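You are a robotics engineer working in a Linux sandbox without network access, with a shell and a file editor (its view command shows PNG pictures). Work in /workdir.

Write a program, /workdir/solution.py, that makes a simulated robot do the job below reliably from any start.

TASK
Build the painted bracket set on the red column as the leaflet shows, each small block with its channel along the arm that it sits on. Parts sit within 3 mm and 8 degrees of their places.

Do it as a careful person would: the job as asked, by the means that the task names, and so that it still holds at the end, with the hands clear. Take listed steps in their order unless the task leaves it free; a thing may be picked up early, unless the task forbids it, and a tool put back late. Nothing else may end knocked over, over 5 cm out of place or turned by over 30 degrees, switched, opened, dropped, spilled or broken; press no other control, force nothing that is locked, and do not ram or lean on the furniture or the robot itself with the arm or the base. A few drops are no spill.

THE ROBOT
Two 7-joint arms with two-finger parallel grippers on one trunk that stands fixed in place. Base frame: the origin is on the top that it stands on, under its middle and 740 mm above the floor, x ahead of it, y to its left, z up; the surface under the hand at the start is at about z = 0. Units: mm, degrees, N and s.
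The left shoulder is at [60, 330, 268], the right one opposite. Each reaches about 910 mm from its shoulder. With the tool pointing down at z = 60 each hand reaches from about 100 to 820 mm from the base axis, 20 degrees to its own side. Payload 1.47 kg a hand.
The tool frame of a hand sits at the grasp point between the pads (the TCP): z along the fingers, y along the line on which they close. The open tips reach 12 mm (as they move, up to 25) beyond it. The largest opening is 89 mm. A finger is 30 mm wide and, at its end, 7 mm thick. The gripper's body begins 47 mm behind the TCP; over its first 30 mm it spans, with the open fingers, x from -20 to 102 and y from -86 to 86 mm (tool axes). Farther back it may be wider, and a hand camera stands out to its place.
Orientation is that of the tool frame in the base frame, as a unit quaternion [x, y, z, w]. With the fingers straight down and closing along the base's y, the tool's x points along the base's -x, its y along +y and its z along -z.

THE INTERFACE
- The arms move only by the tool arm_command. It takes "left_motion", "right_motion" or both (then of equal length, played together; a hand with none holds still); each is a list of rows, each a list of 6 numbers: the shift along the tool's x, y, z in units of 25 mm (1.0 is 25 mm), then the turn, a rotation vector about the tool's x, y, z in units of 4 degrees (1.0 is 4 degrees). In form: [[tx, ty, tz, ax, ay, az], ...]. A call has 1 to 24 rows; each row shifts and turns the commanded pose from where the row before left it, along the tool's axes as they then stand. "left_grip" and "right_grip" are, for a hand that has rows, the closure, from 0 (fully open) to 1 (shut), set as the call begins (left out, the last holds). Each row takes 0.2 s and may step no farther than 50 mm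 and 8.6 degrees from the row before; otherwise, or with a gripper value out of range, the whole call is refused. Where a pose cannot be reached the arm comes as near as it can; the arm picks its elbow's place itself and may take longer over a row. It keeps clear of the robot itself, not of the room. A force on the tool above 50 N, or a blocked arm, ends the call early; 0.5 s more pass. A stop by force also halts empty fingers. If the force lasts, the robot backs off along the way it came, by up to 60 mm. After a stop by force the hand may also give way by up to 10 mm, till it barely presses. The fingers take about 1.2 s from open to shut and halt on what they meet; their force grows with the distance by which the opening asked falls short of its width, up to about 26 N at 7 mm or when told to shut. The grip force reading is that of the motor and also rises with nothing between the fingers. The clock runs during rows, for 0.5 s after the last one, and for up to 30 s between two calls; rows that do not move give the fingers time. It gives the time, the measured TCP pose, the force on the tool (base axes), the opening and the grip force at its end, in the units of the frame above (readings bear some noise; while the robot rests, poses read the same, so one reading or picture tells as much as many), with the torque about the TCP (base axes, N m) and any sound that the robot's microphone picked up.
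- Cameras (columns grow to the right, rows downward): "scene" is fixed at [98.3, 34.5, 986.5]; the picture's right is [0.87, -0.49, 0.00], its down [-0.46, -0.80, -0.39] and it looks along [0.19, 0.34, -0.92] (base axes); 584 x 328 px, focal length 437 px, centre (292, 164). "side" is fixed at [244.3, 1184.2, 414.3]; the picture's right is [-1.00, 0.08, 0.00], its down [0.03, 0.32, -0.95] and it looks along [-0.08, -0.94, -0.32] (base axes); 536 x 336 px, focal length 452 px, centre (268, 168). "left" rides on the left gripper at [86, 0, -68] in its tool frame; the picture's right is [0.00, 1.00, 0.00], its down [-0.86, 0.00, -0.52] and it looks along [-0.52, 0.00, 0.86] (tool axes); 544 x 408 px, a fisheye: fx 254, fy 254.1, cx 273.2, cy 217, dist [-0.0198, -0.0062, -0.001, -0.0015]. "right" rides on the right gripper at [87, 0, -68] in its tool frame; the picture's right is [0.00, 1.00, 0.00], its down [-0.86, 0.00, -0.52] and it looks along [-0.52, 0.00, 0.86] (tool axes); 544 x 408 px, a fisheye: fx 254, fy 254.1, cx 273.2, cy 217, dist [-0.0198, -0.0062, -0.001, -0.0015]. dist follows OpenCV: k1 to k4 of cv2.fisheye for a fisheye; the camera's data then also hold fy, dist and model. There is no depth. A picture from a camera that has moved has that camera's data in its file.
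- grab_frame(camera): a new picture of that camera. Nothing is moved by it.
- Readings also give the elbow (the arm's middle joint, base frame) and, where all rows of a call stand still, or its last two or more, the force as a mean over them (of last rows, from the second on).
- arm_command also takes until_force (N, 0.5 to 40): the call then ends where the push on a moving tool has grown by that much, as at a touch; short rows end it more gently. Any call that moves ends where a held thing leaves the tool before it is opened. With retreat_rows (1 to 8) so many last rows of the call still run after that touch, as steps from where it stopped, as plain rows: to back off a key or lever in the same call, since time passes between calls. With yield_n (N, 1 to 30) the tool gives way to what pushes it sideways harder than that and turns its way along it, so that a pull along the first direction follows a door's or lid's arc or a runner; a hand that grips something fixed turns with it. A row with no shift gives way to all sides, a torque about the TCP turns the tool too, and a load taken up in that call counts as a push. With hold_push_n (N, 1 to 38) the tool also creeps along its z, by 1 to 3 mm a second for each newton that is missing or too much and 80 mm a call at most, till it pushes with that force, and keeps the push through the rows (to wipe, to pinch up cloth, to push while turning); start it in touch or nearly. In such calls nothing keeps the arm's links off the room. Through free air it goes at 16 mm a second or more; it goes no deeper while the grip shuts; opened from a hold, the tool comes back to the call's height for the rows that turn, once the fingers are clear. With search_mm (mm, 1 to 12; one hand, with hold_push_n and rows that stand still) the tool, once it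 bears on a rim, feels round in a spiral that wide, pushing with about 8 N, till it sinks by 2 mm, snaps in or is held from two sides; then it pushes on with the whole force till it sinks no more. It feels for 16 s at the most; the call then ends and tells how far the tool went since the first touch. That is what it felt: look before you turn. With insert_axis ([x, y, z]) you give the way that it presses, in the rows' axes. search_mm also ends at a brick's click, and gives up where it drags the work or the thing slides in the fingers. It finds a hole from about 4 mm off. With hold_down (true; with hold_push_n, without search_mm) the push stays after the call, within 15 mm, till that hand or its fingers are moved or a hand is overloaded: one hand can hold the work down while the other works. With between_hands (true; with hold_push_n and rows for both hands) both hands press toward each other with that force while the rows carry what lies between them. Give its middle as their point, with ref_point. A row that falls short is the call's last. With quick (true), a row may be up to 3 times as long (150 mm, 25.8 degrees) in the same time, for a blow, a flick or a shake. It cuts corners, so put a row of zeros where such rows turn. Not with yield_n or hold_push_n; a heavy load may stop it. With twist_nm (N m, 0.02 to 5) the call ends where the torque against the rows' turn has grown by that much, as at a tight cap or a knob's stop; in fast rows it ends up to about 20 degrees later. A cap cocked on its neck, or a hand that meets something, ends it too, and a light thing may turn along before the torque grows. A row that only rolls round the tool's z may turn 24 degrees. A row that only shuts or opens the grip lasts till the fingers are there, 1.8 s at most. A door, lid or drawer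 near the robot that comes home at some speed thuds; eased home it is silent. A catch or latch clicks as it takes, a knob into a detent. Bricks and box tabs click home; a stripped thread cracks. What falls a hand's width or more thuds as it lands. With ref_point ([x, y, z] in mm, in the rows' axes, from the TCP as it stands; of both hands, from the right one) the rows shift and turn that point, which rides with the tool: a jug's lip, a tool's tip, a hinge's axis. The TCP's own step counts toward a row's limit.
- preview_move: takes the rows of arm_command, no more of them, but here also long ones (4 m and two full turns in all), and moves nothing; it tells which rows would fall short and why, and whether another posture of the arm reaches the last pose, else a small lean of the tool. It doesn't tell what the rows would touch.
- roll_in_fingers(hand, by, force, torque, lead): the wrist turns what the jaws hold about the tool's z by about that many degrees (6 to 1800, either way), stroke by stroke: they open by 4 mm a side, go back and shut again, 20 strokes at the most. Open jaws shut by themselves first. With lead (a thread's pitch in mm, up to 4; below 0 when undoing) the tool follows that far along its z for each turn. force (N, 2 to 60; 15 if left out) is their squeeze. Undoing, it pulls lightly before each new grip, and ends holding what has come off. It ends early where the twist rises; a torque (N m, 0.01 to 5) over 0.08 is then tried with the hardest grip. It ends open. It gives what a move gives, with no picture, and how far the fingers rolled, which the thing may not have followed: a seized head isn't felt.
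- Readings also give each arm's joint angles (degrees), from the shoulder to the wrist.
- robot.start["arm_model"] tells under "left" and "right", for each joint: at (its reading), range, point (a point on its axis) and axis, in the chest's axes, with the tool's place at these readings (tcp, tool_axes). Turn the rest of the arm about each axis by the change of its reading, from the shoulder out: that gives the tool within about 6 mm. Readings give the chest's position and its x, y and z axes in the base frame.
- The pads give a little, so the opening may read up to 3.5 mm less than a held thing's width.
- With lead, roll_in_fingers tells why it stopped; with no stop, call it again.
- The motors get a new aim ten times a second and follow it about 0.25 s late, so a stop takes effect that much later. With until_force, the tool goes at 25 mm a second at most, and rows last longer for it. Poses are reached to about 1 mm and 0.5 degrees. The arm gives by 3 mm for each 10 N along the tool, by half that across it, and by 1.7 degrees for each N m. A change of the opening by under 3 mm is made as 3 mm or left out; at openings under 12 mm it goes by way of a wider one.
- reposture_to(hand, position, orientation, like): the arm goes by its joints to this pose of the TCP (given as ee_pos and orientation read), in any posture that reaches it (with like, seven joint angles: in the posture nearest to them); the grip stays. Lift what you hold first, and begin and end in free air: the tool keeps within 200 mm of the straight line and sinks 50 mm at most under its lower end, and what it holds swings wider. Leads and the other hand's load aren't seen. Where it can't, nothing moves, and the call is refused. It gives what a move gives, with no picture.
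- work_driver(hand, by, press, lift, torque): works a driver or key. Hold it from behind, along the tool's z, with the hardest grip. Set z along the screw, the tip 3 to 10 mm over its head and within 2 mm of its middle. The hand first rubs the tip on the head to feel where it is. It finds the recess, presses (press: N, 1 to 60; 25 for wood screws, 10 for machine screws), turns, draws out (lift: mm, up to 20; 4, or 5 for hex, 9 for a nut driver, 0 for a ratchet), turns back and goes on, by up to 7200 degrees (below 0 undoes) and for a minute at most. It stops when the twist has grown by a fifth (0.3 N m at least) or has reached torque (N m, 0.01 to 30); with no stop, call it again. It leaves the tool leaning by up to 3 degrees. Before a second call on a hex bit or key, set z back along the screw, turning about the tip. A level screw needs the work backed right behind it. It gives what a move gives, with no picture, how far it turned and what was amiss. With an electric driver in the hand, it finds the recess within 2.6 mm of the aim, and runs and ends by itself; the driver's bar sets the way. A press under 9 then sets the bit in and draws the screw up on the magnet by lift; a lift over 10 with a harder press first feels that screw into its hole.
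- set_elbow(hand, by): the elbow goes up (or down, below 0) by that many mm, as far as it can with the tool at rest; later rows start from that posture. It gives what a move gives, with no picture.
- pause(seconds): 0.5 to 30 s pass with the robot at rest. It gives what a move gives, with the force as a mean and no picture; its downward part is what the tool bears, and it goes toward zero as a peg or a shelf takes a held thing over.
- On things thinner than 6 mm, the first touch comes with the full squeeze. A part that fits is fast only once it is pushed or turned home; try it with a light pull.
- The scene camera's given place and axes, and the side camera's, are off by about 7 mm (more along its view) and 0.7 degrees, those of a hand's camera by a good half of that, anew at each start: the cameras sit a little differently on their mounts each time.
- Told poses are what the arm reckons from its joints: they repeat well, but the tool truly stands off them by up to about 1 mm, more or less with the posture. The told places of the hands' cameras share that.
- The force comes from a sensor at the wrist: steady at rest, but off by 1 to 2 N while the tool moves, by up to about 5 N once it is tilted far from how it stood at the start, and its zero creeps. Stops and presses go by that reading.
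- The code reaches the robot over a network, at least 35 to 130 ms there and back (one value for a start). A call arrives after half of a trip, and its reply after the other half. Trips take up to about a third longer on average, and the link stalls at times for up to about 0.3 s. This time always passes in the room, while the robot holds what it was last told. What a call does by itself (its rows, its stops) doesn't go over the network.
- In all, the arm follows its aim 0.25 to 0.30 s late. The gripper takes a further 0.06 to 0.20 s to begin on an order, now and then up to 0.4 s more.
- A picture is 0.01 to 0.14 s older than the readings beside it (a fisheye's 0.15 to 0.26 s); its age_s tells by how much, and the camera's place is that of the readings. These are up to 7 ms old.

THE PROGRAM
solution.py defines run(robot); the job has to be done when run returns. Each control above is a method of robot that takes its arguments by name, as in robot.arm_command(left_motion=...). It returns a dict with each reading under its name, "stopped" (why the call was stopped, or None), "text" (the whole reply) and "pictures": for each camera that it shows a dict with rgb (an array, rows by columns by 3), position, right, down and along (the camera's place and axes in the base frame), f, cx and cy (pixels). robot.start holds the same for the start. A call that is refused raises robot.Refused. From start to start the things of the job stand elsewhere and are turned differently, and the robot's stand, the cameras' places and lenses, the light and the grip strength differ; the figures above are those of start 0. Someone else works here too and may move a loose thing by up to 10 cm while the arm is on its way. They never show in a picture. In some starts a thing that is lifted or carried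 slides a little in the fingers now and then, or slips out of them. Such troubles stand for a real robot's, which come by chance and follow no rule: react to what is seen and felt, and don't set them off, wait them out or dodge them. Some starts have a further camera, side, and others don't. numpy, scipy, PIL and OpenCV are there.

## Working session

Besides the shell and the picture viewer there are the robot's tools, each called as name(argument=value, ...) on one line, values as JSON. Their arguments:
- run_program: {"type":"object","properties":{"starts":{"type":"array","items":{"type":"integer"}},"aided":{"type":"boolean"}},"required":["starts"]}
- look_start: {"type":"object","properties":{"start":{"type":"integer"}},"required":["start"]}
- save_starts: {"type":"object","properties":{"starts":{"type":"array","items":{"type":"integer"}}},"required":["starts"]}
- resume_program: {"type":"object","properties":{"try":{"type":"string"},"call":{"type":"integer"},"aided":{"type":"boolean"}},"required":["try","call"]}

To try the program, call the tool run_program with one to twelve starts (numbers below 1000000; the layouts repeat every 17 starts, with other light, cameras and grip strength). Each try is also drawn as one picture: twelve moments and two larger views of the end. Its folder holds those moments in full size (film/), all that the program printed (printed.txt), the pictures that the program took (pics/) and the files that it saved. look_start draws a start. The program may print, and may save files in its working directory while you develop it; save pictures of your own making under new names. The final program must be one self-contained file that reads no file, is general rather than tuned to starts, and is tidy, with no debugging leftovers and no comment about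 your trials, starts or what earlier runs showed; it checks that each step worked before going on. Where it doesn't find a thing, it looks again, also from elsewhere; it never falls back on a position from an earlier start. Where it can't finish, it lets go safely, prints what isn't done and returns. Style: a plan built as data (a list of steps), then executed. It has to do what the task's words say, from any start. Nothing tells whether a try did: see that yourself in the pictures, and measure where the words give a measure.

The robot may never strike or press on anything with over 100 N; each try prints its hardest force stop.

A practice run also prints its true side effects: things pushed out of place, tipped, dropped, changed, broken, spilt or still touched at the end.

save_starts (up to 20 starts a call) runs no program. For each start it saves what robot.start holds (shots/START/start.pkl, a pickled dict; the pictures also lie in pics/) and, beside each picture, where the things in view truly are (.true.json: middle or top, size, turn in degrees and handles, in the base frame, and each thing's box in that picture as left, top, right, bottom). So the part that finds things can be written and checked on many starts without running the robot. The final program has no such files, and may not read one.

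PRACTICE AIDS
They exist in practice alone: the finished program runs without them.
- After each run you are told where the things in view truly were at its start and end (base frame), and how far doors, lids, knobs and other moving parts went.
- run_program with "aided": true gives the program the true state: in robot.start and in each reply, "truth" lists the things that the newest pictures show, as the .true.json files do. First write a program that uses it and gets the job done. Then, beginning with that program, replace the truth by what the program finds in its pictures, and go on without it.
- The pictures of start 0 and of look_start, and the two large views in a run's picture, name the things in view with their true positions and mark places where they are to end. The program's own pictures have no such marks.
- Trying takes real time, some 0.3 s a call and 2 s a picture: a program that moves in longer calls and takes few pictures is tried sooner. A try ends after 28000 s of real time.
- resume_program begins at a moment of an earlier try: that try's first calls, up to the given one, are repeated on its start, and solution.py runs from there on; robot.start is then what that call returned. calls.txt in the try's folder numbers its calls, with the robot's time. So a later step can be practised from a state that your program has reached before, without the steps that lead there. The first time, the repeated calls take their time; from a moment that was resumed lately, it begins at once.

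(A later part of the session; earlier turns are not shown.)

```bash
cd /workdir && cat src/c_arm.py src/d_scene.py
```

```text
# ---------------------------------------------------------------- the arms

class Trouble(Exception):
    """A step did not go as planned."""


class Chain:
    """An arm's kinematics, from the model that the robot tells."""

    def __init__(self, model, chest):
        self.at, self.limits = np.array(model['at']), np.array(model['range'])
        self.points = place(chest, model['point'])
        self.axes = np.array(model['axis']) @ chest[:3, :3].T
        self.axes /= norm(self.axes)[:, None]
        self.tool = shift(*place(chest, model['tcp']))
        self.tool[:3, :3] = Rotation.from_matrix(chest[:3, :3] @ np.array(model['tool_axes']).T).as_matrix()
        self.shoulder = self.points[0]
        self.sense = np.sign(self.axes[0, 2])

    def frames(self, joints):
        """The tool's pose, and a point on each joint's axis with that axis."""
        moved, points, axes = np.eye(4), np.empty((7, 3)), np.empty((7, 3))
        for i, (point, axis) in enumerate(zip(self.points, self.axes)):
            points[i], axes[i] = moved[:3, :3] @ point + moved[:3, 3], moved[:3, :3] @ axis
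            swing = turn(*axis * (joints[i] - self.at[i]))
            swing[:3, 3] = point - swing[:3, :3] @ point
            moved = moved @ swing
        return moved @ self.tool, points, axes

    def solve(self, pose, joints, locked=()):
        """The joint angles nearest to the given ones that reach the pose, or None."""
        joints, free = np.array(joints, float), [i for i in range(7) if i not in locked]
        for _ in range(25):
            tool, points, axes = self.frames(joints)
            error = difference(pose, tool) * (1, 1, 1, 4, 4, 4)
            if norm(error) < 0.5:
                return joints
            slopes = np.c_[np.radians(np.cross(axes, tool[:3, 3] - points)), 4 * axes][free].T
            step = slopes.T @ np.linalg.solve(slopes @ slopes.T + 1e-3 * np.eye(6), error)
            joints[free] += step / max(1, np.abs(step).max() / 20)
        return None

    def margin(self, joints):
        """How far the joint nearest to an end of its range is from it."""
        return np.minimum(joints - self.limits[:, 0], self.limits[:, 1] - joints).min()

    def links(self, joints):
        """The tool's pose, and balls (x, y, z, radius) that fill the arm's near and far half."""
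        tool, points, axes = self.frames(joints)
        shoulder, top, elbow, wrist, flange = points[[1, 2, 3, 5, 6]]
        at_shoulder, at_elbow, at_wrist = axes[[1, 3, 5]] * self.sense
        upper, fore = (top - shoulder) / 293, axes[4] * self.sense
        near = [beads(46, 8, shoulder * (1, 1, 0), shoulder),
                beads(47, 3, shoulder, shoulder + 78 * at_shoulder, shoulder + 78 * at_shoulder + 110 * upper,
                      shoulder + 120 * upper),
                beads(48, 4, shoulder + 160 * upper, top)]
        far = [beads(48, 3, elbow, elbow - 75 * at_elbow, wrist - 280 * fore - 70 * at_elbow, wrist - 270 * fore),
               beads(46, 3, wrist - 230 * fore, wrist - 160 * fore),
               beads(38, 3, wrist - 140 * fore, wrist - 80 * fore - 60 * at_wrist, wrist - 60 * at_wrist),
               beads(42, 3, wrist + 15 * at_wrist, flange - 110 * tool[:3, 2], flange)]
        return tool, np.vstack(near), np.vstack(far)

    def polar(self, pose):
        """Distance and bearing from the shoulder, height, lean (2) and roll: 0 with the camera outward."""
        x, y = pose[:2, 3] - self.shoulder[:2]
        bearing = math.degrees(math.atan2(y, x))
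        local = turn(z=-bearing) @ pose
        axis = np.array([local[1, 2], -local[0, 2]])
        lean = axis / (norm(axis) + 1e-12) * math.degrees(math.atan2(norm(axis), -local[2, 2]))
        level = turn(*-lean) @ local
        roll = math.degrees(math.atan2(level[1, 0], level[0, 0]))
        return np.array([math.hypot(x, y), bearing, pose[2, 3], *lean, roll])

    def from_polar(self, values):
        distance, bearing, height, lean_x, lean_y, roll = values
        return (shift(*self.shoulder[:2], height) @ turn(z=bearing) @ shift(distance)
                @ turn(lean_x, lean_y) @ turn(z=roll + 180) @ FINGERS_DOWN)

    def posture(self, pose):
        """The joint angles, elbow up, for the pose; None where they do not reach it."""
        distance, bearing, _, _, _, roll = self.polar(pose)
        home = np.array([bearing * self.sense, 0, 0, 125, 0, 55, -roll * self.sense])
        joints = self.solve(pose, home, locked=(2,)) if distance < 850 else None
        return joints if joints is not None and self.margin(joints) > 4 and joints[3] > 35 else None


def line(start, goal, step=40):
    """A straight way in rows that the arm takes."""
    change = difference(goal, start)
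    count = max(1, math.ceil(norm(change[:3]) / step), math.ceil(norm(change[3:]) / 8))
    return [nudged(start, change * (i + 1) / count) for i in range(count)]


def raised(pose, height):
    return shift(z=height) @ pose


class Arm:
    """One arm with its gripper and camera. Both arms share one record of the latest readings."""

    def __init__(self, robot, name, readings):
        self.robot, self.name, self.readings = robot, name, readings
        chest = shift(*readings['chest position'])
        chest[:3, :3] = Rotation.from_matrix(np.array(readings['chest axes']).T).as_matrix()
        self.chain = Chain(readings['arm_model'][name], chest)
        self.aim = self.pose
        self.mount = np.zeros(6)
        self.side = np.sign(self.chain.shoulder[1])
        self.rest = self.chain.from_polar([330, 85 * self.side, 350, 0, 0, 0])
        self.resting_balls = self.balls(self.chain.posture(self.rest))

    @property
    def pose(self):
        pose = shift(*self.readings[f'{self.name}_ee_pos'])
        pose[:3, :3] = Rotation.from_quat(self.readings[f'{self.name}_orientation']).as_matrix()
        return pose

    @property
    def opening(self):
        return self.readings[f'{self.name}_grip_width']

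    @property
    def force(self):
        return np.array(self.readings[f'{self.name}_force'])

    @property
    def joints(self):
        return np.array(self.readings[f'{self.name}_joint angles'])

    def balls(self, joints):
        tool, near, far = self.chain.links(joints)
        return np.vstack([near, far, *(carried(tool, balls) for balls in gripper_balls(89))])

    def rows(self, poses):
        steps = [inverse(a) @ b for a, b in zip([self.aim, *poses], poses)]
        return [np.r_[step[:3, 3] / 25, rotation_of(step) / 4].tolist() for step in steps]

    def play(self, poses, opening=None, **options):
        """Goes through the poses. Returns why it ended early, or None."""
        if opening is not None:
            options[f'{self.name}_grip'] = float(np.clip(1 - opening / 89, 0, 1))
        for first in range(0, len(poses), 24):
            batch = poses[first:first + 24]
            reply = self.robot.arm_command(**{f'{self.name}_motion': self.rows(batch)}, **options)
            self.readings.update(reply)
            self.aim = batch[-1]
            error = difference(self.pose, self.aim)
            if reply['stopped'] or 'out of reach' in reply['text'] or norm(error[:3]) > 6:
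                self.aim = self.pose
                return reply['stopped'] or 'out of reach'
        return None

    def go(self, poses, opening=None):
        reason = self.play(poses, opening)
        if reason:
            raise Trouble(f'the {self.name} arm did not arrive: {reason}')

    def move(self, goal, step=40, opening=None):
        self.go(line(self.aim, goal, step), opening)

    def swing(self, goal):
        """Goes to the goal joint by joint, ending with the elbow up."""
        try:
            reply = self.robot.reposture_to(hand=self.name, position=goal[:3, 3].tolist(),
                                            orientation=Rotation.from_matrix(goal[:3, :3]).as_quat().tolist(),
                                            like=self.chain.posture(goal).tolist())
        except self.robot.Refused as refusal:
            raise Trouble(f'the {self.name} arm finds no way: {refusal}') from None
        self.readings.update(reply)
        self.aim = self.pose if reply['stopped'] else goal
        if reply['stopped']:
            raise Trouble(f'the {self.name} arm did not arrive: {reply["stopped"]}')

    def grip(self, opening):
        self.play([self.aim], opening)

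    def settle(self, goal):
        """Each move lands a little differently: hops till the tool stands close enough to the goal."""
        bias = np.zeros(6)
        for _ in range(4):
            aim = nudged(goal, -bias)
            self.go([*line(self.aim, raised(aim, 2), 10), aim, aim])
            error = difference(self.pose, goal)
            if norm(error[:2]) < 0.4 and abs(error[5]) < 0.3:
                return
            bias[[0, 1, 5]] += 0.6 * error[[0, 1, 5]]

    def look(self):
        self.play([self.aim])
        return View(self.robot.grab_frame(camera=self.name)['pictures'][self.name], self)


# ---------------------------------------------------------------- planning

Grip = namedtuple('Grip', 'hold width cost')
Choice = namedtuple('Choice', 'cost part arm grip direct')

# For each shape: its width between the pads, and (offset along it, height of the tips, cost).
FINGER_PLACES = {
    CAP: (56, [(0, 10, 0)]),
    BLOCK: (30, [(0, 3.3, 0)]),
    SHORT_GREEN: (18, [(0, 16.5, 0), (28, 16.5, 1), (-28, 16.5, 1), (46, 8, 2), (-46, 8, 2)]),
    SHORT_BLUE: (18, [(28, 16.5, 0), (-28, 16.5, 0), (46, 8, 1.5), (-46, 8, 1.5)]),
    LONG_GREEN: (18, [(0, 14, 0), (28, 23, 1), (-28, 23, 1), (60, 18, 3), (-60, 18, 3)]),
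    LONG_BLUE: (18, [(28, 23, 0), (-28, 23, 0), (60, 18, 3), (-60, 18, 3)]),
}
TILTS = (0, -15, 15, -25, 25, -35, 35, 45)
OPEN_TO_TAKE, OPEN_TO_LEAVE = 20, 10
RELAY_COST = 6


def grips(part):
    """The ways to hold a part, cheapest first. A hold is the tool's pose in the part's frame."""
    width, places = FINGER_PLACES[part.shape]
    ways = []
    for (along, height, cost), yaw, tilt in itertools.product(places, range(0, 360, 90 if width > 20 else 180), TILTS):
        rise = 15.5 * math.sin(math.radians(abs(tilt)))
        hold = (shift(along, 0, height + rise) @ turn(z=yaw) @ FINGERS_DOWN @ turn(y=tilt)
                @ shift(z=-finger_reach(width)))
        if height + 2 * rise < part.shape.high[2] + 5:
            ways.append(Grip(hold, width, cost + abs(tilt) / 10))
    return sorted(ways, key=lambda grip: grip.cost)


def alike(shape, pose):
    """The poses in which the shape looks the same as in this one."""
    return [pose @ turn(z=yaw) for yaw in range(0, 360, shape.period)]


def backed(pose, distance):
    return pose @ shift(z=-distance)


class Scene:
    """What is known of the table, and which ways the arms can take over it."""

    def __init__(self, arms):
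        self.arms, self.room = arms, Room()
        self.loose, self.built = [], {}
        self.outline = None
        self.failures = []

    @property
    def parts(self):
        return self.loose + list(self.built.values())

    def other(self, arm):
        return self.arms[arm is self.arms[0]]

    def risk(self, arm, joints, opening, spared=(), load=None, margin=1.5):
        """Infinite where the arm would touch the robot or a part; else it grows near the unseen."""
        if joints is None:
            return math.inf
        tool, near, far = arm.chain.links(joints)
        fingers, body = (carried(tool, balls) for balls in gripper_balls(round(opening)))
        outer = np.r_[fingers, body]
        if load:
            points = place(tool @ load.pose, load.shape.points[::8])
            fingers = np.r_[fingers, np.c_[points, np.zeros(len(points))]]
        moving = np.r_[fingers, body, far]
        gaps = [gap_between(outer, near) - 36, gap_between(np.r_[fingers, body], near) - 15,
                gap_between(moving, POST) - 20, gap_between(moving, self.other(arm).resting_balls) - 25]
        moving[:, 3] += np.r_[np.full(len(fingers), margin), np.full(len(body) + len(far), max(margin, 6))]
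        gaps.append((moving[:, 2] - moving[:, 3]).min())
        for part in self.parts:
            if part.holder is None and part not in spared:
                close = moving[norm(moving[:, :3] - part.middle) < part.shape.radius + moving[:, 3] + 5]
                if len(close):
                    gaps.append((part.shape.distance(place(inverse(part.pose), close[:, :3])) - close[:, 3]).min())
        if min(gaps) < 0:
            return math.inf
        return (max(0, 5 - self.room.gap(moving)) / 5 + max(0, 20 - arm.chain.margin(joints)) / 30
                + max(0, 10 - min(gaps[:4])) / 20 + max(0, 65 - joints[3]) / 15)

    def work_risk(self, arm, pose, opening, spared=()):
        """The risk of coming to the pose along the fingers."""
        risk = 0
        for distance in (0, 22, 45):
            if risk < math.inf:
                risk = max(risk, self.risk(arm, arm.chain.posture(backed(pose, distance)), opening, spared))
        return risk

    def best_hold(self, arm, poses, grip, spared=()):
        """Of these poses of a held part, the one that is safest to set it down in, with its risk."""
        return min(((self.work_risk(arm, pose @ grip.hold, grip.width + OPEN_TO_LEAVE, spared), pose)
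                    for pose in poses), key=lambda entry: entry[0])

    def choose(self, candidates, goal, limit=math.inf):
        """Which part to take, with which arm and how, to bring it to the goal or at least nearer."""
        best = Choice(limit, None, None, None, False)
        for rank, part in enumerate(candidates):
            for grip, arm in itertools.product(grips(part), self.arms):
                pose = part.pose @ grip.hold
                cost = grip.cost + 8 * rank + sum(2 for failed in self.failures if norm(difference(pose, failed)) < 12)
                if cost < best.cost:
                    cost += self.work_risk(arm, pose, grip.width + OPEN_TO_TAKE, [part])
                if cost < best.cost:
                    onward = self.best_hold(arm, alike(part.shape, goal), grip, [part])[0]
                    cost += min(onward + grip.cost, RELAY_COST)
                    if cost < best.cost:
                        cost += self.way_up(arm, backed(pose, 45), 300, grip.width + OPEN_TO_TAKE, None)[0]
                    if cost < best.cost:
                        best = Choice(cost, part, arm, grip, onward + grip.cost < RELAY_COST)
        return best if best.part else None

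    def clearing(self, arm, part, grip, goal):
        """A free place on the table to set a held part down, from which it can be taken to the goal."""
        shape = part.shape
        low, high = self.outline.min_bound, self.outline.max_bound
        grid = np.array(list(itertools.product(*(np.arange(a, b, 25) for a, b in zip(low, high)), [0])))
        grid = grid[np.argsort(norm(grid - arm.pose[:3, 3]))]
        standing = [other for other in self.parts if other.holder is None]
        for limit in (1.5, RELAY_COST, math.inf):
            for middle, yaw in itertools.product(grid, range(0, 360, 45)):
                pose = shift(*middle) @ turn(z=yaw)
                points = place(pose, shape.points[::8])
                if ((points[:, :2] @ self.outline.equations[:, :2].T + self.outline.equations[:, 2]).max() < 0
                        and self.room.gap(np.c_[points, np.zeros(len(points))]) > 20
                        and gap_between(np.c_[points, np.zeros(len(points))], POST) > 30
                        and all(other.shape.distance(place(inverse(other.pose), points)).min() > 25 for other in standing)
                        and self.best_hold(arm, [pose], grip)[0] < limit
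                        and (limit == math.inf or self.choose([Part(shape, pose)], goal, limit))):
                    return pose
        raise Trouble(f'there is no free place for the {shape.name}')

    def way_up(self, arm, pose, height, opening, load):
        """The safest pose at that height that a straight way joins with this one, with its risk."""
        chain, best = arm.chain, (math.inf, None)
        above = raised(pose, height - pose[2, 3])
        distance, bearing = chain.polar(pose)[:2]
        outward = turn(z=bearing)[:3, 0] * (np.clip(distance, 280, 560) - distance)
        slant = pose[:3, 2] * (-150, -150, 0)
        offsets = [(0, 0, 0), outward, slant, (70, 0, 0), (150, 0, 0), (100, 120, 0), (100, -120, 0), (-100, 0, 0)]
        for extra, offset in enumerate(offsets):
            via = shift(*offset) @ above
            risk = 0.05 * extra + self.risk(arm, chain.posture(via), opening, (), load, 20)
            for step in line(pose, via, 20)[1:-1]:
                if risk < best[0]:
                    risk = max(risk, 0.3 * self.risk(arm, chain.posture(step), opening, (), load))
            if risk < best[0]:
                best = (risk, via)
        return best

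    def route(self, arm, goal, opening, load=None):
        """The poses on a clear way to the goal, no higher than need be: up, and round the shoulder."""
        chain, best = arm.chain, (math.inf, None)
        lowest = max(125, arm.aim[2, 3], goal[2, 3])
        for height in np.arange(lowest, max(lowest, 380) + 1, 35):
            detour = (height - lowest) / 200
            if detour >= best[0]:
                break
            risks, ends = zip(*(self.way_up(arm, end, height, opening, load) for end in (arm.aim, goal)))
            if max(risks) + detour >= best[0]:
                continue
            first, last = (chain.polar(end) for end in ends)
            count = math.ceil(max(2, abs(last[0] - first[0]) / 220, abs(last[1] - first[1]) / 60))
            for bulge in (0, 70, 140, -70):
                vias = [chain.from_polar(first + (last - first) * share + (bulge * (0 < share < 1), 0, 0, 0, 0, 0))
                        for share in np.linspace(0, 1, count + 1)]
                risk = detour + abs(bulge) / 500 + max(*risks, self.swing_risk(arm, vias, opening, load))
                if risk < best[0]:
                    best = (risk, vias)
                if risk < detour + max(risks) + 0.1:
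                    break
        if best[1] is None:
            raise Trouble(f'the {arm.name} arm has no clear way')
        return best[1]

    def swing_risk(self, arm, vias, opening, load):
        """The risk of going through the poses joint by joint."""
        postures, risk = [arm.chain.posture(via) for via in vias], 0
        if any(joints is None for joints in postures):
            return math.inf
        for first, last in zip(postures, postures[1:]):
            change = last - first
            for share in np.linspace(0, 1, 2 + int(np.abs(change).max() / 15 + np.abs(change[:4]).max() / 4)):
                if risk < math.inf:
                    risk = max(risk, self.risk(arm, first + change * share, opening, (), load, 20))
        return risk
```

```bash
cd /workdir && cat src/e_job.py dev/spy.py dev/t.py dev/acc.py dev/n.sh
```

```text
# ---------------------------------------------------------------- the job

# place: in the column's frame; guides: what the part is fitted into; rim: from how high up.
Step = namedtuple('Step', 'name shape place guides rim')
ACROSS = turn(z=90)
PLAN = [
    Step('cap block', CAP, shift(z=125.6), ['column'], 12),
    Step('short green arm', SHORT_GREEN, shift(z=146.6), ['cap block'], 14),
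    Step('short blue arm', SHORT_BLUE, ACROSS @ shift(z=146.6), ['cap block', 'short green arm'], 26),
    Step('lower block 1', BLOCK, shift(50, 0, 172.6), ['short green arm'], 7),
    Step('lower block 2', BLOCK, shift(-50, 0, 172.6), ['short green arm'], 7),
    Step('lower block 3', BLOCK, ACROSS @ shift(50, 0, 172.6), ['short blue arm'], 7),
    Step('lower block 4', BLOCK, ACROSS @ shift(-50, 0, 172.6), ['short blue arm'], 7),
    Step('long green arm', LONG_GREEN, shift(z=172.6), ['lower block 1', 'lower block 2'], 8.2),
    Step('long blue arm', LONG_BLUE, ACROSS @ shift(z=172.6), ['lower block 3', 'lower block 4', 'long green arm'], 38.5),
    Step('upper block 1', BLOCK, shift(90, 0, 211.1), ['long green arm'], 7),
    Step('upper block 2', BLOCK, shift(-90, 0, 211.1), ['long green arm'], 7),
    Step('upper block 3', BLOCK, ACROSS @ shift(90, 0, 211.1), ['long blue arm'], 7),
    Step('upper block 4', BLOCK, ACROSS @ shift(-90, 0, 211.1), ['long blue arm'], 7),
]
PLACES = {'column': np.eye(4), **{step.name: step.place for step in PLAN}}
KIT = (CAP, LONG_GREEN, LONG_BLUE, SHORT_GREEN, SHORT_BLUE, BLOCK)

# Where each hand looks from: distance and bearing from its shoulder, and the camera's side.
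LOOKOUTS = [(400, 65, -100), (400, 25, 100), (560, 15, 0), (420, -15, -100), (560, -30, 0), (400, -50, 100)]


def nearest(poses, pose):
    return min(poses, key=lambda other: norm(difference(other, pose)))


def level(pose):
    return shift(*pose[:3, 3]) @ turn(z=yaw_of(pose))


class Builder:
    """Carries out the steps of the plan."""

    def __init__(self, robot):
        readings = dict(robot.start)
        self.arms = [Arm(robot, name, readings) for name in ('left', 'right')]
        self.scene = Scene(self.arms)
        self.held, self.busy = None, self.arms[0]

    # ---- moving

    def travel(self, arm, goal):
        other = self.scene.other(arm)
        if norm(difference(other.aim, other.rest)) > 10 and goal is not arm.rest:
            self.travel(other, other.rest)
        load = self.held if self.held and self.held.holder is arm else None
        change, way = difference(goal, arm.aim), line(arm.aim, goal, 20)
        if norm(change[:3]) > 120 or norm(change[3:]) > 25 or any(
                self.scene.risk(arm, arm.chain.posture(pose), arm.opening, (), load) == math.inf for pose in way):
            first, *vias = self.scene.route(arm, goal, arm.opening, load)
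            arm.move(first)
            for via in vias:
                arm.swing(via)
        arm.move(goal, 25)

    def pictures(self, arm, pose):
        """Two pictures from different places, the last one from the pose."""
        load = self.held if self.held and self.held.holder is arm else None
        sides = [raised(level_step @ pose, height) for height in (5, 40)
                 for direction in (180, 135, -135, 90, -90, 0)
                 for level_step in [shift(*turn(z=direction + yaw_of(pose @ turn(x=180)))[:3, 0] * 60)]]
        risks = [self.scene.risk(arm, arm.chain.posture(side), arm.opening, (), load, 6) + 0.2 * i
                 for i, side in enumerate(sides)]
        views = []
        for stand in ([sides[np.argmin(risks)]] if min(risks) < math.inf else []) + [pose]:
            self.travel(arm, stand)
            views.append(arm.look())
        return views

    # ---- looking for things

    def survey(self):
        """Looks over the whole table with both hands."""
        views = []
        for arm in self.arms:
            for distance, bearing, roll in LOOKOUTS:
                self.travel(arm, arm.chain.from_polar([distance, bearing * arm.side, 340, 0, 0, roll * arm.side]))
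                views.append(arm.look())
        return views

    def look_around(self, arm, point, stands):
        """Pictures from over the point, for each (height, camera's side) that is safe."""
        distance, bearing = arm.chain.polar(shift(*point))[:2]
        views = []
        for height, roll in stands:
            poses = [arm.chain.from_polar([np.clip(distance + out, 250, 600), bearing, height + up, 0, 0, roll])
                     for up in (0, 50, 100, 150) for out in (0, -90, 90)]
            for pose in poses:
                if self.scene.risk(arm, arm.chain.posture(pose), arm.opening, (), self.held, 25) < 1:
                    self.travel(arm, pose)
                    views.append(arm.look())
                    break
        return views

    def prepare(self):
        """Finds the column and the parts, maps the free room and calibrates the hand cameras."""
        scene = self.scene
        for arm in self.arms:
            arm.move(raised(arm.aim, max(0, 350 - arm.aim[2, 3])))
            self.travel(arm, arm.rest)
        views = self.survey()
        calibrate([Part(shape, lying(shape, spot)) for shape in KIT for spot in spots(views, shape, (300, 100), 700)],
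                  views, (10, 8, 6, 4, 3, 2))
        columns = discover(COLUMN, 1, views, [], (300, 100), 750)
        if not columns:
            raise Trouble('the column is not in sight')
        column = scene.built['column'] = columns[0]
        for shape in KIT:
            scene.loose += discover(shape, 8, views, scene.parts, column.pose[:2, 3], 520)
        bases = [beads(63, 6, arm.chain.shoulder * (1, 1, 0), arm.chain.shoulder) for arm in self.arms]
        scene.room.carve(views, scene.parts, np.vstack([POST[:6], *bases]))
        scene.outline = ConvexHull(np.vstack([place(part.pose, part.shape.corners) for part in scene.parts]
                                             + [arm.chain.shoulder for arm in self.arms])[:, :2])
        for arm in self.arms[::-1]:
            views += self.look_around(arm, column.pose[:3, 3], [(190, -110), (190, 0), (190, 110)])
        agreement = calibrate(scene.parts, views, (3, 2, 1.5, 1.5))
        self.update(views, column.middle, 600)
        note('prepare', agreement, [arm.mount for arm in self.arms], len(scene.loose), len(views))  #D
        scene.room.carve(views, scene.parts, [])

    def confirm(self, part, views):
        """Fits a loose part anew. Tells whether the views show it about where it was."""
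        others = [other for other in self.scene.parts if other is not part]
        agreement, fitted = best_fit(part.shape, [part.pose], views, others, (4, 4, 1, 0.1, 0.1, 4), (6, 4, 3, 2, 1.5, 1.5))
        note('confirm', part.shape.name, agreement, fitted and difference(fitted.pose, part.pose))  #D
        if agreement > SURE:
            part.pose = fitted.pose
        return agreement > SURE

    def update(self, views, middle, radius):
        """Brings what is known of the loose parts near middle in line with the views."""
        scene = self.scene
        for part in list(scene.loose):
            showing = [view for view in nearest_views(views, part.middle, 4) if view.shows(
                place(part.pose, part.shape.corners), [o for o in scene.parts if o is not part]).mean() > 0.6]
            if norm(part.middle[:2] - middle[:2]) < radius and showing and not self.confirm(part, showing):
                scene.loose.remove(part)
        for tumbled, shape in itertools.product((False, True), KIT):
            missing = self.missing(shape)
            if missing > 0 or not tumbled and missing + sum(part.shape is shape for part in scene.loose) > 0:
                scene.loose += discover(shape, 8, views, scene.parts, middle[:2], radius, tumbled)

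    def missing(self, shape):
        return sum(step.shape is shape for step in PLAN) - sum(part.shape is shape for part in self.scene.parts)

    def search(self, arm, point):
        """Looks round the point for what has moved."""
        views = self.look_around(arm, point, [(240, -110), (240, 0), (240, 110)])
        self.update(views, point, 300)

    # ---- handling

    def goal_of(self, step):
        """Where the step's part belongs, going by the parts that it is fitted into."""
        guides = [(self.scene.built[name], PLACES[name]) for name in step.guides]
        planned = np.vstack([place(pose, part.shape.corners) for part, pose in guides])
        actual = np.vstack([place(part.pose, part.shape.corners) for part, _ in guides])
        a, b = ((points - points.mean(0))[:, :2] @ (1, 1j) for points in (planned, actual))
        yaw = np.angle(np.vdot(a, b), deg=True)
        return shift(*actual.mean(0)) @ turn(z=yaw) @ shift(*-planned.mean(0)) @ step.place

    def take(self, choice):
        """Looks closely at the chosen part, grips it and lifts it."""
        scene, (_, part, arm, grip, _) = self.scene, choice
        opening = grip.width + OPEN_TO_TAKE
        arm.grip(opening)
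        for _ in range(3):
            expected = part.pose
            views = self.pictures(arm, backed(part.pose @ grip.hold, 40))
            if not self.confirm(part, views):
                scene.loose.remove(part)
                raise Trouble(f'the {part.shape.name} was no longer in its place')
            if norm(difference(part.pose, expected)) < 8:
                break
        pose = part.pose @ grip.hold
        scene.failures.append(pose)
        if scene.work_risk(arm, pose, opening, [part]) == math.inf:
            raise Trouble(f'the {part.shape.name} cannot be gripped that way')
        arm.move(backed(pose, 30), 10)
        if arm.play(line(arm.aim, pose, 5) + [pose], until_force=10):
            raise Trouble(f'the fingers met something at the {part.shape.name}')
        arm.grip(0)
        note('gripped', arm.opening, arm.force, difference(arm.pose, pose))  #D
        if abs(arm.opening - grip.width) > 4:
            raise Trouble(f'the fingers did not close on the {part.shape.name}')
        part.pose, part.holder, self.held = inverse(arm.pose) @ part.pose, arm, part
        arm.move(raised(arm.aim, 8), 4)
        arm.move(backed(arm.aim, 37), 13)
        scene.failures.pop()

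    def let_go(self, arm, width):
        part, self.held = self.held, None
        part.pose, part.holder = arm.pose @ part.pose, None
        arm.grip(width + OPEN_TO_LEAVE)
        arm.move(backed(arm.aim, 10), 5)
        arm.move(backed(arm.aim, 35), 12)

    def set_down(self, arm, grip, goal):
        part = self.held
        pose = self.scene.clearing(arm, part, grip, goal) @ inverse(part.pose)
        self.travel(arm, raised(backed(pose, 30), 15))
        arm.move(raised(pose, 8), 10)
        arm.play(line(arm.aim, raised(pose, -3), 2), until_force=5)
        self.let_go(arm, grip.width)

    def seat(self, arm, grip, step):
        """Brings the held part over its place, lines it up by sight and lowers it by feel."""
        scene, part = self.scene, self.held
        goal = scene.best_hold(arm, alike(part.shape, self.goal_of(step)), grip)[1]
        views = self.pictures(arm, raised(goal @ inverse(part.pose), step.rim + 25))
        before = part.pose, scene.built['column'].pose  #D
        agreement = fit([(list(scene.built.values()), (3, 3, 1.5, 0.05, 0.05, 2)), ([part], (3, 0.5, 0.5, 0.5, 1, 0.5))],
                        views, scene.parts)
        note_held(arm, part)  #D
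        note('over', agreement, 'held', difference(part.pose, before[0]), 'column', difference(scene.built['column'].pose, before[1]))  #D
        before = [scene.built[name].pose for name in step.guides]  #D
        agreement = fit([([scene.built[name]], (0.6, 0.6, 0.3, 0.1, 0.1, 1)) for name in step.guides], views, scene.parts, (2, 1.5, 1.5))
        note('guides', agreement, [difference(scene.built[name].pose, b) for name, b in zip(step.guides, before)])  #D
        goal = nearest(alike(part.shape, self.goal_of(step)), goal)
        pose = goal @ inverse(part.pose)
        arm.move(raised(pose, step.rim + 4), 10)
        probe(self, arm, step, goal)  #D
        for x, y in [(0, 0), (0, 0), (0, 0.7), (0, -0.7), (0.7, 0), (-0.7, 0), (0.7, 0.7), (-0.7, -0.7), (0.7, -0.7), (-0.7, 0.7)]:
            pose = goal @ shift(x, y) @ inverse(part.pose)
            arm.settle(raised(pose, step.rim + 3))
            arm.play(line(arm.aim, raised(arm.aim, pose[2, 3] - arm.aim[2, 3] - 1), 2), until_force=6)
            note('down', (x, y), difference(arm.pose, pose), arm.force, bool(arm.readings['stopped']))  #D
            if arm.pose[2, 3] - pose[2, 3] < 2:
                break
        else:
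            raise Trouble(f'the {step.name} does not go in')
        self.let_go(arm, grip.width)
        scene.loose.remove(part)
        part.pose = nearest(alike(part.shape, part.pose), self.goal_of(step))
        scene.built[step.name] = part
        views = self.pictures(arm, arm.aim)
        agreement = fit([([part], (1, 1, 1, 1, 1, 1))] + [([scene.built[name]], (0.6, 0.6, 0.3, 0.1, 0.1, 1)) for name in step.guides],
                        views, scene.parts, (3, 2, 1.5, 1.5))
        note('after', agreement, difference(inverse(self.goal_of(step)) @ part.pose, np.eye(4)), 'to column', difference(inverse(scene.built['column'].pose @ step.place) @ part.pose, np.eye(4)))  #D
        note_truth(arm, scene)  #D

    def carry_out(self, step):
        scene = self.scene
        column, goal = scene.built['column'], self.goal_of(step)
        candidates = sorted((part for part in scene.loose if part.shape is step.shape),
                            key=lambda part: norm(part.middle - column.middle))
        choice = scene.choose(candidates, goal)
        if not choice:
            raise Trouble(f'no {step.shape.name} is within reach')
        note('=====', step.name, choice.arm.name, round(choice.cost, 1), choice.direct, choice.part.pose[:3, 3], choice.arm.chain.polar(choice.part.pose @ choice.grip.hold))  #D
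        self.busy, self.grip = choice.arm, choice.grip
        self.take(choice)
        if choice.direct:
            self.seat(choice.arm, choice.grip, step)
        else:
            self.set_down(choice.arm, choice.grip, goal)

    def recover(self, step):
        """After a step went wrong: empties the hand, lifts it and looks round."""
        arm, part = self.busy, self.held
        point = arm.pose[:3, 3] * (1, 1, 0)
        if part:
            arm.grip(0)
            if abs(arm.opening - self.grip.width) < 4:
                arm.move(raised(arm.aim, 45), 10)
                self.set_down(arm, self.grip, self.goal_of(step))
            else:
                self.scene.loose.remove(part)
                self.held = None
        arm.grip(max(arm.opening, self.grip.width + OPEN_TO_LEAVE))
        arm.move(backed(arm.aim, 30), 10)
        self.search(arm, point)
        note_all(arm, self.scene)  #D


def run(robot):
    builder = Builder(robot)
    builder.prepare()
    for step in PLAN:
        for _ in range(4):
            try:
                if step.name not in builder.scene.built:
                    builder.carry_out(step)
            except Trouble as trouble:
                print(f'{step.name}: {trouble}')
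                builder.recover(step)
        if step.name not in builder.scene.built:
            break
    for arm in builder.arms:
        builder.travel(arm, arm.rest)

import pickle, time
np.set_printoptions(precision=2,suppress=True,linewidth=250)
BYNAME={'column plinth':COLUMN,'large cap block':CAP,'small block':BLOCK,'short green arm':SHORT_GREEN,'short blue arm':SHORT_BLUE,'long green arm':LONG_GREEN,'long blue arm':LONG_BLUE}
def truthparts(T): return [Part(BYNAME[t['name']],shift(*t['centre'][:2],0)@turn(z=t['yaw'])) for t in T if t['name'] in BYNAME]
_print=print
CALLS=[]; NOTES=[]; LOG=open('notes.txt','w'); BUILDERS=[]; CLOCK=[0]
def _fmt(a): return f'{a:.2f}' if isinstance(a,float) else '['+' '.join(map(_fmt,a))+']' if isinstance(a,(list,tuple)) else str(a)
def note(*a):
    _print(f'[{len(CALLS)-1} t{CLOCK[0]:.0f}]',*map(_fmt,a),file=LOG,flush=True)
    if BUILDERS:
        b=BUILDERS[0]; NOTES.append((len(CALLS),a[0],[x.mount.copy() for x in b.arms],[(p.shape.name,p.pose.copy(),p.holder and p.holder.name) for p in b.scene.parts],list(b.scene.built)))
def note_truth(arm,scene):
    T=arm.readings.get('truth')
    if T: note('  truth',[(t['name'][:8],t['centre'],t['yaw'],t['tilt']) for t in T if t['centre'][2]>100 and t['name'] in BYNAME][-3:])
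def probe(*a): pass
def note_held(arm,part):
    m=place(arm.pose,part.middle); T=[t for t in arm.readings.get('truth') or [] if BYNAME.get(t['name']) is part.shape]
    if T:
        t=min(T,key=lambda t:norm(t['centre']-m)); note('  true held',arm.pose[:3,:3].T@(t['centre']-m),'tilt',t['tilt'],'mine',lean_of(arm.pose@part.pose))
def note_all(arm,scene):
    for t in arm.readings.get('truth') or []:
        if t['name'] in BYNAME and not any(p.shape is BYNAME[t['name']] and norm(p.middle-t['centre'])<5 for p in scene.parts): note('  UNKNOWN',t['name'],t['centre'],t['yaw'],t['tilt'],t['foot_top_z'])
_init=Builder.__init__
def _init2(s,r): _init(s,r); BUILDERS.append(s)
Builder.__init__=_init2
class Spy:
    def __init__(s,r): s.r=r; s.start=r.start; s.Refused=r.Refused; CALLS.append(('start',{},dict(r.start)))
    def __getattr__(s,n):
        def f(**k):
            try: out=getattr(s.r,n)(**k)
            except s.Refused as e: CALLS.append((n,k,{'refused':str(e)})); note('REFUSED',n,str(e)); raise
            CALLS.append((n,k,dict(out))); CLOCK[0]=out.get('clock',CLOCK[0])
            extra=[l for l in out['text'].split('\n') if not l.startswith(('clock','left_','right_','chest','picture','left joints','right joints'))]
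            if n!='grab_frame' and extra and not (len(extra)==1 and 'until_force' in k and 'force on the tool changed' in extra[0]): note('  text',n,extra)
            return out
        return f
def print(*a,**k):
    _print(*a,**k)
    if 'file' not in k: note('PRINT',*a)
def spied(fn):
    def run(robot):
        t0=time.process_time()
        try: fn(Spy(robot))
        finally:
            pickle.dump((CALLS,NOTES),open('log.pkl','wb')); _print('calls',len(CALLS),'pictures',sum(c[0]=='grab_frame' for c in CALLS),'cpu',round(time.process_time()-t0))
    return run
run=spied(run)
import glob, pickle, numpy as np
np.set_printoptions(precision=2,suppress=True,linewidth=170)
for _f in sorted(glob.glob('/workdir/src/*.py')): exec(compile(open(_f).read(),_f,'exec'))
from PIL import Image
def note(*a): pass
class FakeArm:
    def __init__(s,name): s.name=name; s.mount=np.zeros(6)
def rdpose(rd,h):
    T=np.eye(4); T[:3,:3]=Rotation.from_quat(rd[h+'_orientation']).as_matrix(); T[:3,3]=rd[h+'_ee_pos']; return T
def mkview(pic,rd,arm):
    arm.pose=rdpose(rd,arm.name); arm.opening=rd[arm.name+'_grip_width']; return View(pic,arm)
def draw(v,parts,S=4,crop=None,gain=1.6):
    im=cv2.resize(np.clip(v.rgb*gain,0,255).astype(np.uint8),None,fx=S,fy=S,interpolation=cv2.INTER_CUBIC); U=[]
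    for p in parts:
        t=Trace(v,p,parts); u=(v.project(place(v.pose_of(p),t.points))+.5)*S-.5; U.append(u)
        for a in u: cv2.circle(im,(int(round(a[0])),int(round(a[1]))),1 if S>2 else 0,(255,0,255),-1)
    if crop:
        U=np.vstack(U); c=(U.min(0)+U.max(0))/2; r=(U.max(0)-U.min(0)).max()/2+25
        im=cv2.resize(cv2.getRectSubPix(im,(int(2*r),int(2*r)),tuple(c)),(crop,crop),interpolation=cv2.INTER_AREA)
    return im[::-1,::-1] if v.arm else im
def mont(ims,n=3,name='/workdir/v/a.png'):
    h=max(i.shape[0] for i in ims); w=max(i.shape[1] for i in ims)
    W=np.zeros((h*((len(ims)+n-1)//n),w*min(n,len(ims)),3),np.uint8)
    for j,i in enumerate(ims): W[(j//n)*h:(j//n)*h+i.shape[0],(j%n)*w:(j%n)*w+i.shape[1]]=i
    Image.fromarray(W).save(name)
BYNAME={'column plinth':COLUMN,'large cap block':CAP,'small block':BLOCK,'short green arm':SHORT_GREEN,'short blue arm':SHORT_BLUE,'long green arm':LONG_GREEN,'long blue arm':LONG_BLUE}
def truthparts(T): return [Part(BYNAME[t['name']],shift(*t['centre'][:2],0)@turn(z=t['yaw'])) for t in T if t['name'] in BYNAME]
def loadviews(run):
    C,N=pickle.load(open(f'/workdir/runs/{run}/log.pkl','rb')); rd={}; AR={n:FakeArm(n) for n in ('left','right')}; V=[]; T={}
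    for i,(n,k,r) in enumerate(C):
        rd.update(r)
        for t in r.get('truth',[]) or []: T[(t['name'],tuple(np.round(np.array(t['centre'])/8)))]=t
        if n=='grab_frame':
            c=k['camera']; v=mkview(r['pictures'][c],rd,AR[c]) if c in AR else View(r['pictures'][c]); v.call=i; v.rd=dict(rd); V.append(v)
    return V,C,N,list(T.values())
SURV=[f'013_start{s}' for s in (17,18,19,20,21,22,24,26,28,31,32,33)]
SH={s.name:s for s in BYNAME.values()}
def loadrun(run):
    V,C,N,T=loadviews(run); return {v.call:v for v in V},C,N
def state(N,V,call,tag=None):
    """parts and mounts as of the first note at or after the call"""
    n=[x for x in N if x[0]-1>=call and (tag is None or x[1]==tag)][0]; AR={v.arm.name:v.arm for v in V.values() if v.arm}
    for k,m in zip(('left','right'),n[2]):
        if k in AR: AR[k].mount=m.copy()
    return [Part(SH[a],b.copy(),AR[h] if h else None) for a,b,h in n[3]]
def show(v,p,P,S=5,crop=560,gain=1.6):
    t=Trace(v,p,P); t.search(1.5); im=cv2.resize(np.clip(v.rgb*gain,0,255).astype(np.uint8),None,fx=S,fy=S,interpolation=cv2.INTER_CUBIC)
    U=(v.project(place(v.pose_of(p),t.points))+.5)*S-.5
    for u,c,o,w in zip(U,t.clear,t.offsets,t.share): cv2.circle(im,(int(round(u[0])),int(round(u[1]))),1,(255,0,0) if c<=.2 else (0,255,255) if abs(o)>=.8 else (255,255,255),-1)
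    c=(U.min(0)+U.max(0))/2; r=(U.max(0)-U.min(0)).max()/2+6*S
    return cv2.resize(cv2.getRectSubPix(im,(int(2*r),int(2*r)),tuple(c)),(crop,crop),interpolation=cv2.INTER_AREA)[::-1,::-1]
exec(open('/workdir/dev/t.py').read())
import sys
# error of the aim, in tool axes: where the tool was when seated (by feel) against where vision wanted it
for run in sys.argv[1:]:
    V,C,N=loadrun(run); rd={}; RD=[]
    for n,k,r in C:
        if 'refused' not in r: rd.update(r)
        RD.append(dict(rd))
    for j,n in enumerate(N):
        if n[1]=='guides': g=n; tries=0
        if n[1]=='down': d=n; tries+=1
        if n[1]=='after':
            i=[i for i,p in enumerate(g[3]) if p[2]][0]; name,H,h=g[3][i]; T=rdpose(RD[d[0]-1],h)
            sname=n[4][-1]; step=[s for s in PLAN if s.name==sname][0]
            def built(n): nb=len(n[4]); return dict(zip(n[4],[p[1] for p in n[3][-nb:]]))
            B0,B1=built(g),built(n); sh=SH[name]
            eh=T[:3,:3].T@(place(B1[sname],sh.middle)-place(T@H,sh.middle))
            pt=place(B1[sname],(0,0,0)); G=step.guides[-1]
            eg=T[:3,:3].T@(pt-place(B0[G]@inverse(B1[G]),pt))
            A=Arm(None,h,dict(RD[0])); pol=A.chain.polar(T)
            print(run[-7:],f'{sname:16s}',h[0],'tries',tries,'held err',eh,'guide err',eg,'net',eh-eg,'tilt',round(180-lean_of(T)))
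#!/bin/bash
# n.sh run [pattern]
grep -v "rated\|  truth" /workdir/runs/$1/notes.txt | awk '/ prepare /{f=1} f' | grep -E "${2:-.}" | sed 's/  */ /g; s/\[ /[/g' | cut -c1-${W:-200}
```

```bash
cd /workdir; ls runs runs/015* ; cat dev/slides.py dev/lay.py; cat /tmp/pl.py /tmp/sv2.py; cat start0/pics/000_scene.json | head -50; ls shots shots/0 shots/0/pics
```

```text
runs:
002_start3
003_start3
004_start3
005_start3
006_start3
007_start3
008_start3
009_start3
010_start3
011_start3
012_start3
013_start17
013_start18
013_start19
013_start20
013_start21
013_start22
013_start24
013_start26
013_start28
013_start31
013_start32
013_start33
014_start3
015_start11
015_start3
015_start7
015_start9

runs/015_start11:
calls.txt
film
film.png
log.pkl
notes.txt
pics
printed.txt
solution.py

runs/015_start3:
calls.txt
film
film.png
log.pkl
notes.txt
pics
printed.txt
solution.py

runs/015_start7:
calls.txt
film
film.png
log.pkl
notes.txt
pics
printed.txt
solution.py

runs/015_start9:
calls.txt
film
film.png
log.pkl
notes.txt
pics
printed.txt
solution.py
exec(open('/workdir/dev/t.py').read())
import sys
for run in sys.argv[1:]:
    C,N=pickle.load(open(f'/workdir/runs/{run}/log.pkl','rb')); rd={}; cur=None; out=[]
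    for i,(n,k,r) in enumerate(C):
        if 'refused' in r or n=='grab_frame': continue
        rd.update(r); held=None
        for h in ('left','right'):
            if rd[h+'_grip_force']>12 and 10<rd[h+'_grip_width']<62:
                T=rdpose(rd,h); c=[t for t in rd['truth'] if t['name'] in BYNAME and norm(t['centre']-T[:3,3])<70 and abs(min(t['size'][:2])-rd[h+'_grip_width'])<3]
                if c:
                    t=min(c,key=lambda t:norm(t['centre']-T[:3,3])); held=(t['name'],place(inverse(T),t['centre']),t['tilt'],T[2,3],rd['clock'])
        if 'left the tool' in r['text']: print(run,i,'SLIP',n,cur and cur[0],'z',rd['left_ee_pos'][2],rd['right_ee_pos'][2],'since grip',cur and round(rd['clock']-t0,1))
        if held and cur and held[0]==cur[0]:
            if norm(held[1]-cur[1])>1.8 or abs(held[2]-cur[2])>1.5: print(run,i,n,held[0],'slide',held[1]-cur[1],'tilt',cur[2],held[2],'z',round(cur[3]),round(held[3]),'since grip',round(held[4]-t0,1),'UF' if 'until_force' in k else '')
        elif held: t0=held[4]
        cur=held
exec(open('/workdir/dev/t.py').read())
import json
def things(s):
    out={}
    for f in glob.glob(f'shots/{s}/pics/*.true.json'):
        for t in json.load(open(f))['things']: out[(t['name'],tuple(t['centre']))]=t
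    return list(out.values())
if __name__=='__main__':
  for s in range(17):
    T=things(s); pl=[t for t in T if t['name']=='column plinth'][0]
    d=lambda t:(int(norm(np.array(t['centre'][:2])-(60,330))),int(norm(np.array(t['centre'][:2])-(60,-330))))
    P=[t for t in T if t['name'] in BYNAME and t is not pl]
    ok=lambda r:205<r<700
    pa=[ok(r) for r in d(pl)]
    hard=[(t['name'][:9],t['centre'][:2],d(t)) for t in P if not any(a and ok(r) for a,r in zip(pa,d(t)))]
    print(s,'n',len(P),'plinth',pl['centre'][:2],d(pl),'nearest to plinth',min(int(norm(np.array(t['centre'][:2])-pl['centre'][:2])) for t in P),'post',min(int(norm(t['centre'][:2])) for t in P),hard)
    print('     ',[(t['name'],t['centre'][:2],t['yaw']) for t in T if t['name'] in('leaflet','marble slab')])
exec(open('/workdir/dev/lay.py').read().split("if __name__")[0])
import time,sys,os
os.chdir('/workdir')
Step = namedtuple('Step', 'name shape place')
PL=[Step('cap',CAP,shift(z=125.6)),Step('sg',SHORT_GREEN,shift(z=146.6)),Step('sb',SHORT_BLUE,shift(z=146.6)@turn(z=90))]
PL+=[Step(f'b{a}',BLOCK,turn(z=a)@shift(52,0,172.6)) for a in (0,180,90,270)]
PL+=[Step('lg',LONG_GREEN,shift(z=172.6)),Step('lb',LONG_BLUE,shift(z=172.6)@turn(z=90))]
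PL+=[Step(f'B{a}',BLOCK,turn(z=a)@shift(92,0,211.1)) for a in (0,180,90,270)]
for s in range(int(sys.argv[1]),17,2):
    st=pickle.load(open(f'shots/{s}/start.pkl','rb')); rd=dict(st)
    arms=[Arm(None,n,rd) for n in ('left','right')]; S=Scene(arms); P=truthparts(things(s))
    S.room.depth=S.room.depth*0+500.
    col=[p for p in P if p.shape is COLUMN][0]; S.built['column']=col; S.loose=[p for p in P if p is not col]
    S.outline=ConvexHull(np.vstack([place(p.pose,p.shape.corners)[:,:2] for p in P]+[a.chain.shoulder[:2] for a in arms]))
    for a in arms: a.aim=a.rest
    out=[]; t0=time.time()
    for step in PL:
        goal=col.pose@step.place
        for k in range(3):
            c=S.choose(sorted([p for p in S.loose if p.shape is step.shape],key=lambda p:norm(p.middle-col.middle)),goal)
            if not c: out.append(step.name+':NONE'); break
            A=c.arm; S.other(A).aim=S.other(A).rest; g=c.part.pose@c.grip.hold; txt=f'{step.name}:{A.name[0]}{c.cost:.1f}'
            try:
                v=S.route(A,backed(g,40),c.grip.width+20); txt+=f'/{v[0][2,3]:.0f}'; A.aim=backed(g,45)
                c.part.pose=inverse(c.grip.hold); c.part.holder=A
                if c.direct: to=S.best_hold(A,alike(step.shape,goal),c.grip)[1]
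                else: to=S.clearing(A,c.part,c.grip,goal); txt+='RELAY'
                v=S.route(A,raised(to@c.grip.hold,60),c.grip.width,c.part); txt+=f'/{v[0][2,3]:.0f}'
            except Trouble as e: txt+=' '+str(e)+str((c.part.holder is not None,g[:3,3].round(),A.chain.polar(g).round(),A.chain.polar(A.aim).round())); to=goal
            out.append(txt); c.part.pose=to; c.part.holder=None; A.aim=backed(to@c.grip.hold,45)
            if c.direct: S.loose.remove(c.part); S.built[step.name]=c.part; break
    print(s,round(time.time()-t0),' '.join(out),flush=True)
exec(open('/workdir/dev/t.py').read())
import time,sys
KIT=[(CAP,1),(LONG_GREEN,1),(LONG_BLUE,1),(SHORT_GREEN,1),(SHORT_BLUE,1),(BLOCK,8)]
R_=[]
def note(*a): R_.append(a)
ims=[]; k=int(sys.argv[1])
for run in SURV[k::2]:
    V,C,N,T=loadviews(run); P=truthparts(T); t0=time.time(); V=[V[i] for i in (0,1,2,3,6,7,8,9,4,5,10,11)]
    rough=[Part(sh,lying(sh,s)) for sh,n in KIT for s in spots(V,sh,(300,200),650)]
    calibrate(rough,V,(10,8,6,4,3,2)); m0=[V[0].arm.mount.copy(),V[4].arm.mount.copy()]; t1=time.time()
    F=discover(COLUMN,1,V,[],(300,150),750)
    for sh,n in KIT: F+=discover(sh,n,V,F,F[0].pose[:2,3],520)
    t2=time.time(); q=calibrate(F,V,(3,2,1.5,1.5))
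    E=[]
    for f in F:
        p=min([p for p in P if p.shape is f.shape],key=lambda p:norm(p.pose[:2,3]-f.pose[:2,3])); E.append((norm(p.pose[:2,3]-f.pose[:2,3]),abs(wrap(yaw_of(p.pose)-yaw_of(f.pose),f.shape.period))))
    good=[];bad=[]
    for _,n,a,m,l in R_:
        if m is None: continue
        (good if any(p.shape.name==n and norm(p.middle-m)<6 for p in P) else bad).append((round(float(a),2),n[:7]))
    R_.clear()
    print(run,len(F),'err',np.max(E,0),'good',sorted(good)[:3],'bad',sorted(bad)[::-1][:4],np.diff([t0,t1,t2]).round(),flush=True)
{"position": [98.3, 34.5, 986.5], "right": [0.8694, -0.494, 0.0], "down": [-0.4551, -0.8009, -0.3892], "along": [0.1923, 0.3384, -0.9211], "f": 436.7, "cx": 292.0, "cy": 164.0, "age_s": 0.104}shots:
0
1
10
11
12
13
14
15
16
2
3
4
5
6
7
8
9

shots/0:
pics
start.pkl

shots/0/pics:
000_left.json
000_left.png
000_left.true.json
000_right.json
000_right.png
000_right.true.json
000_scene.json
000_scene.png
000_scene.true.json
000_side.json
000_side.png
000_side.true.json
```

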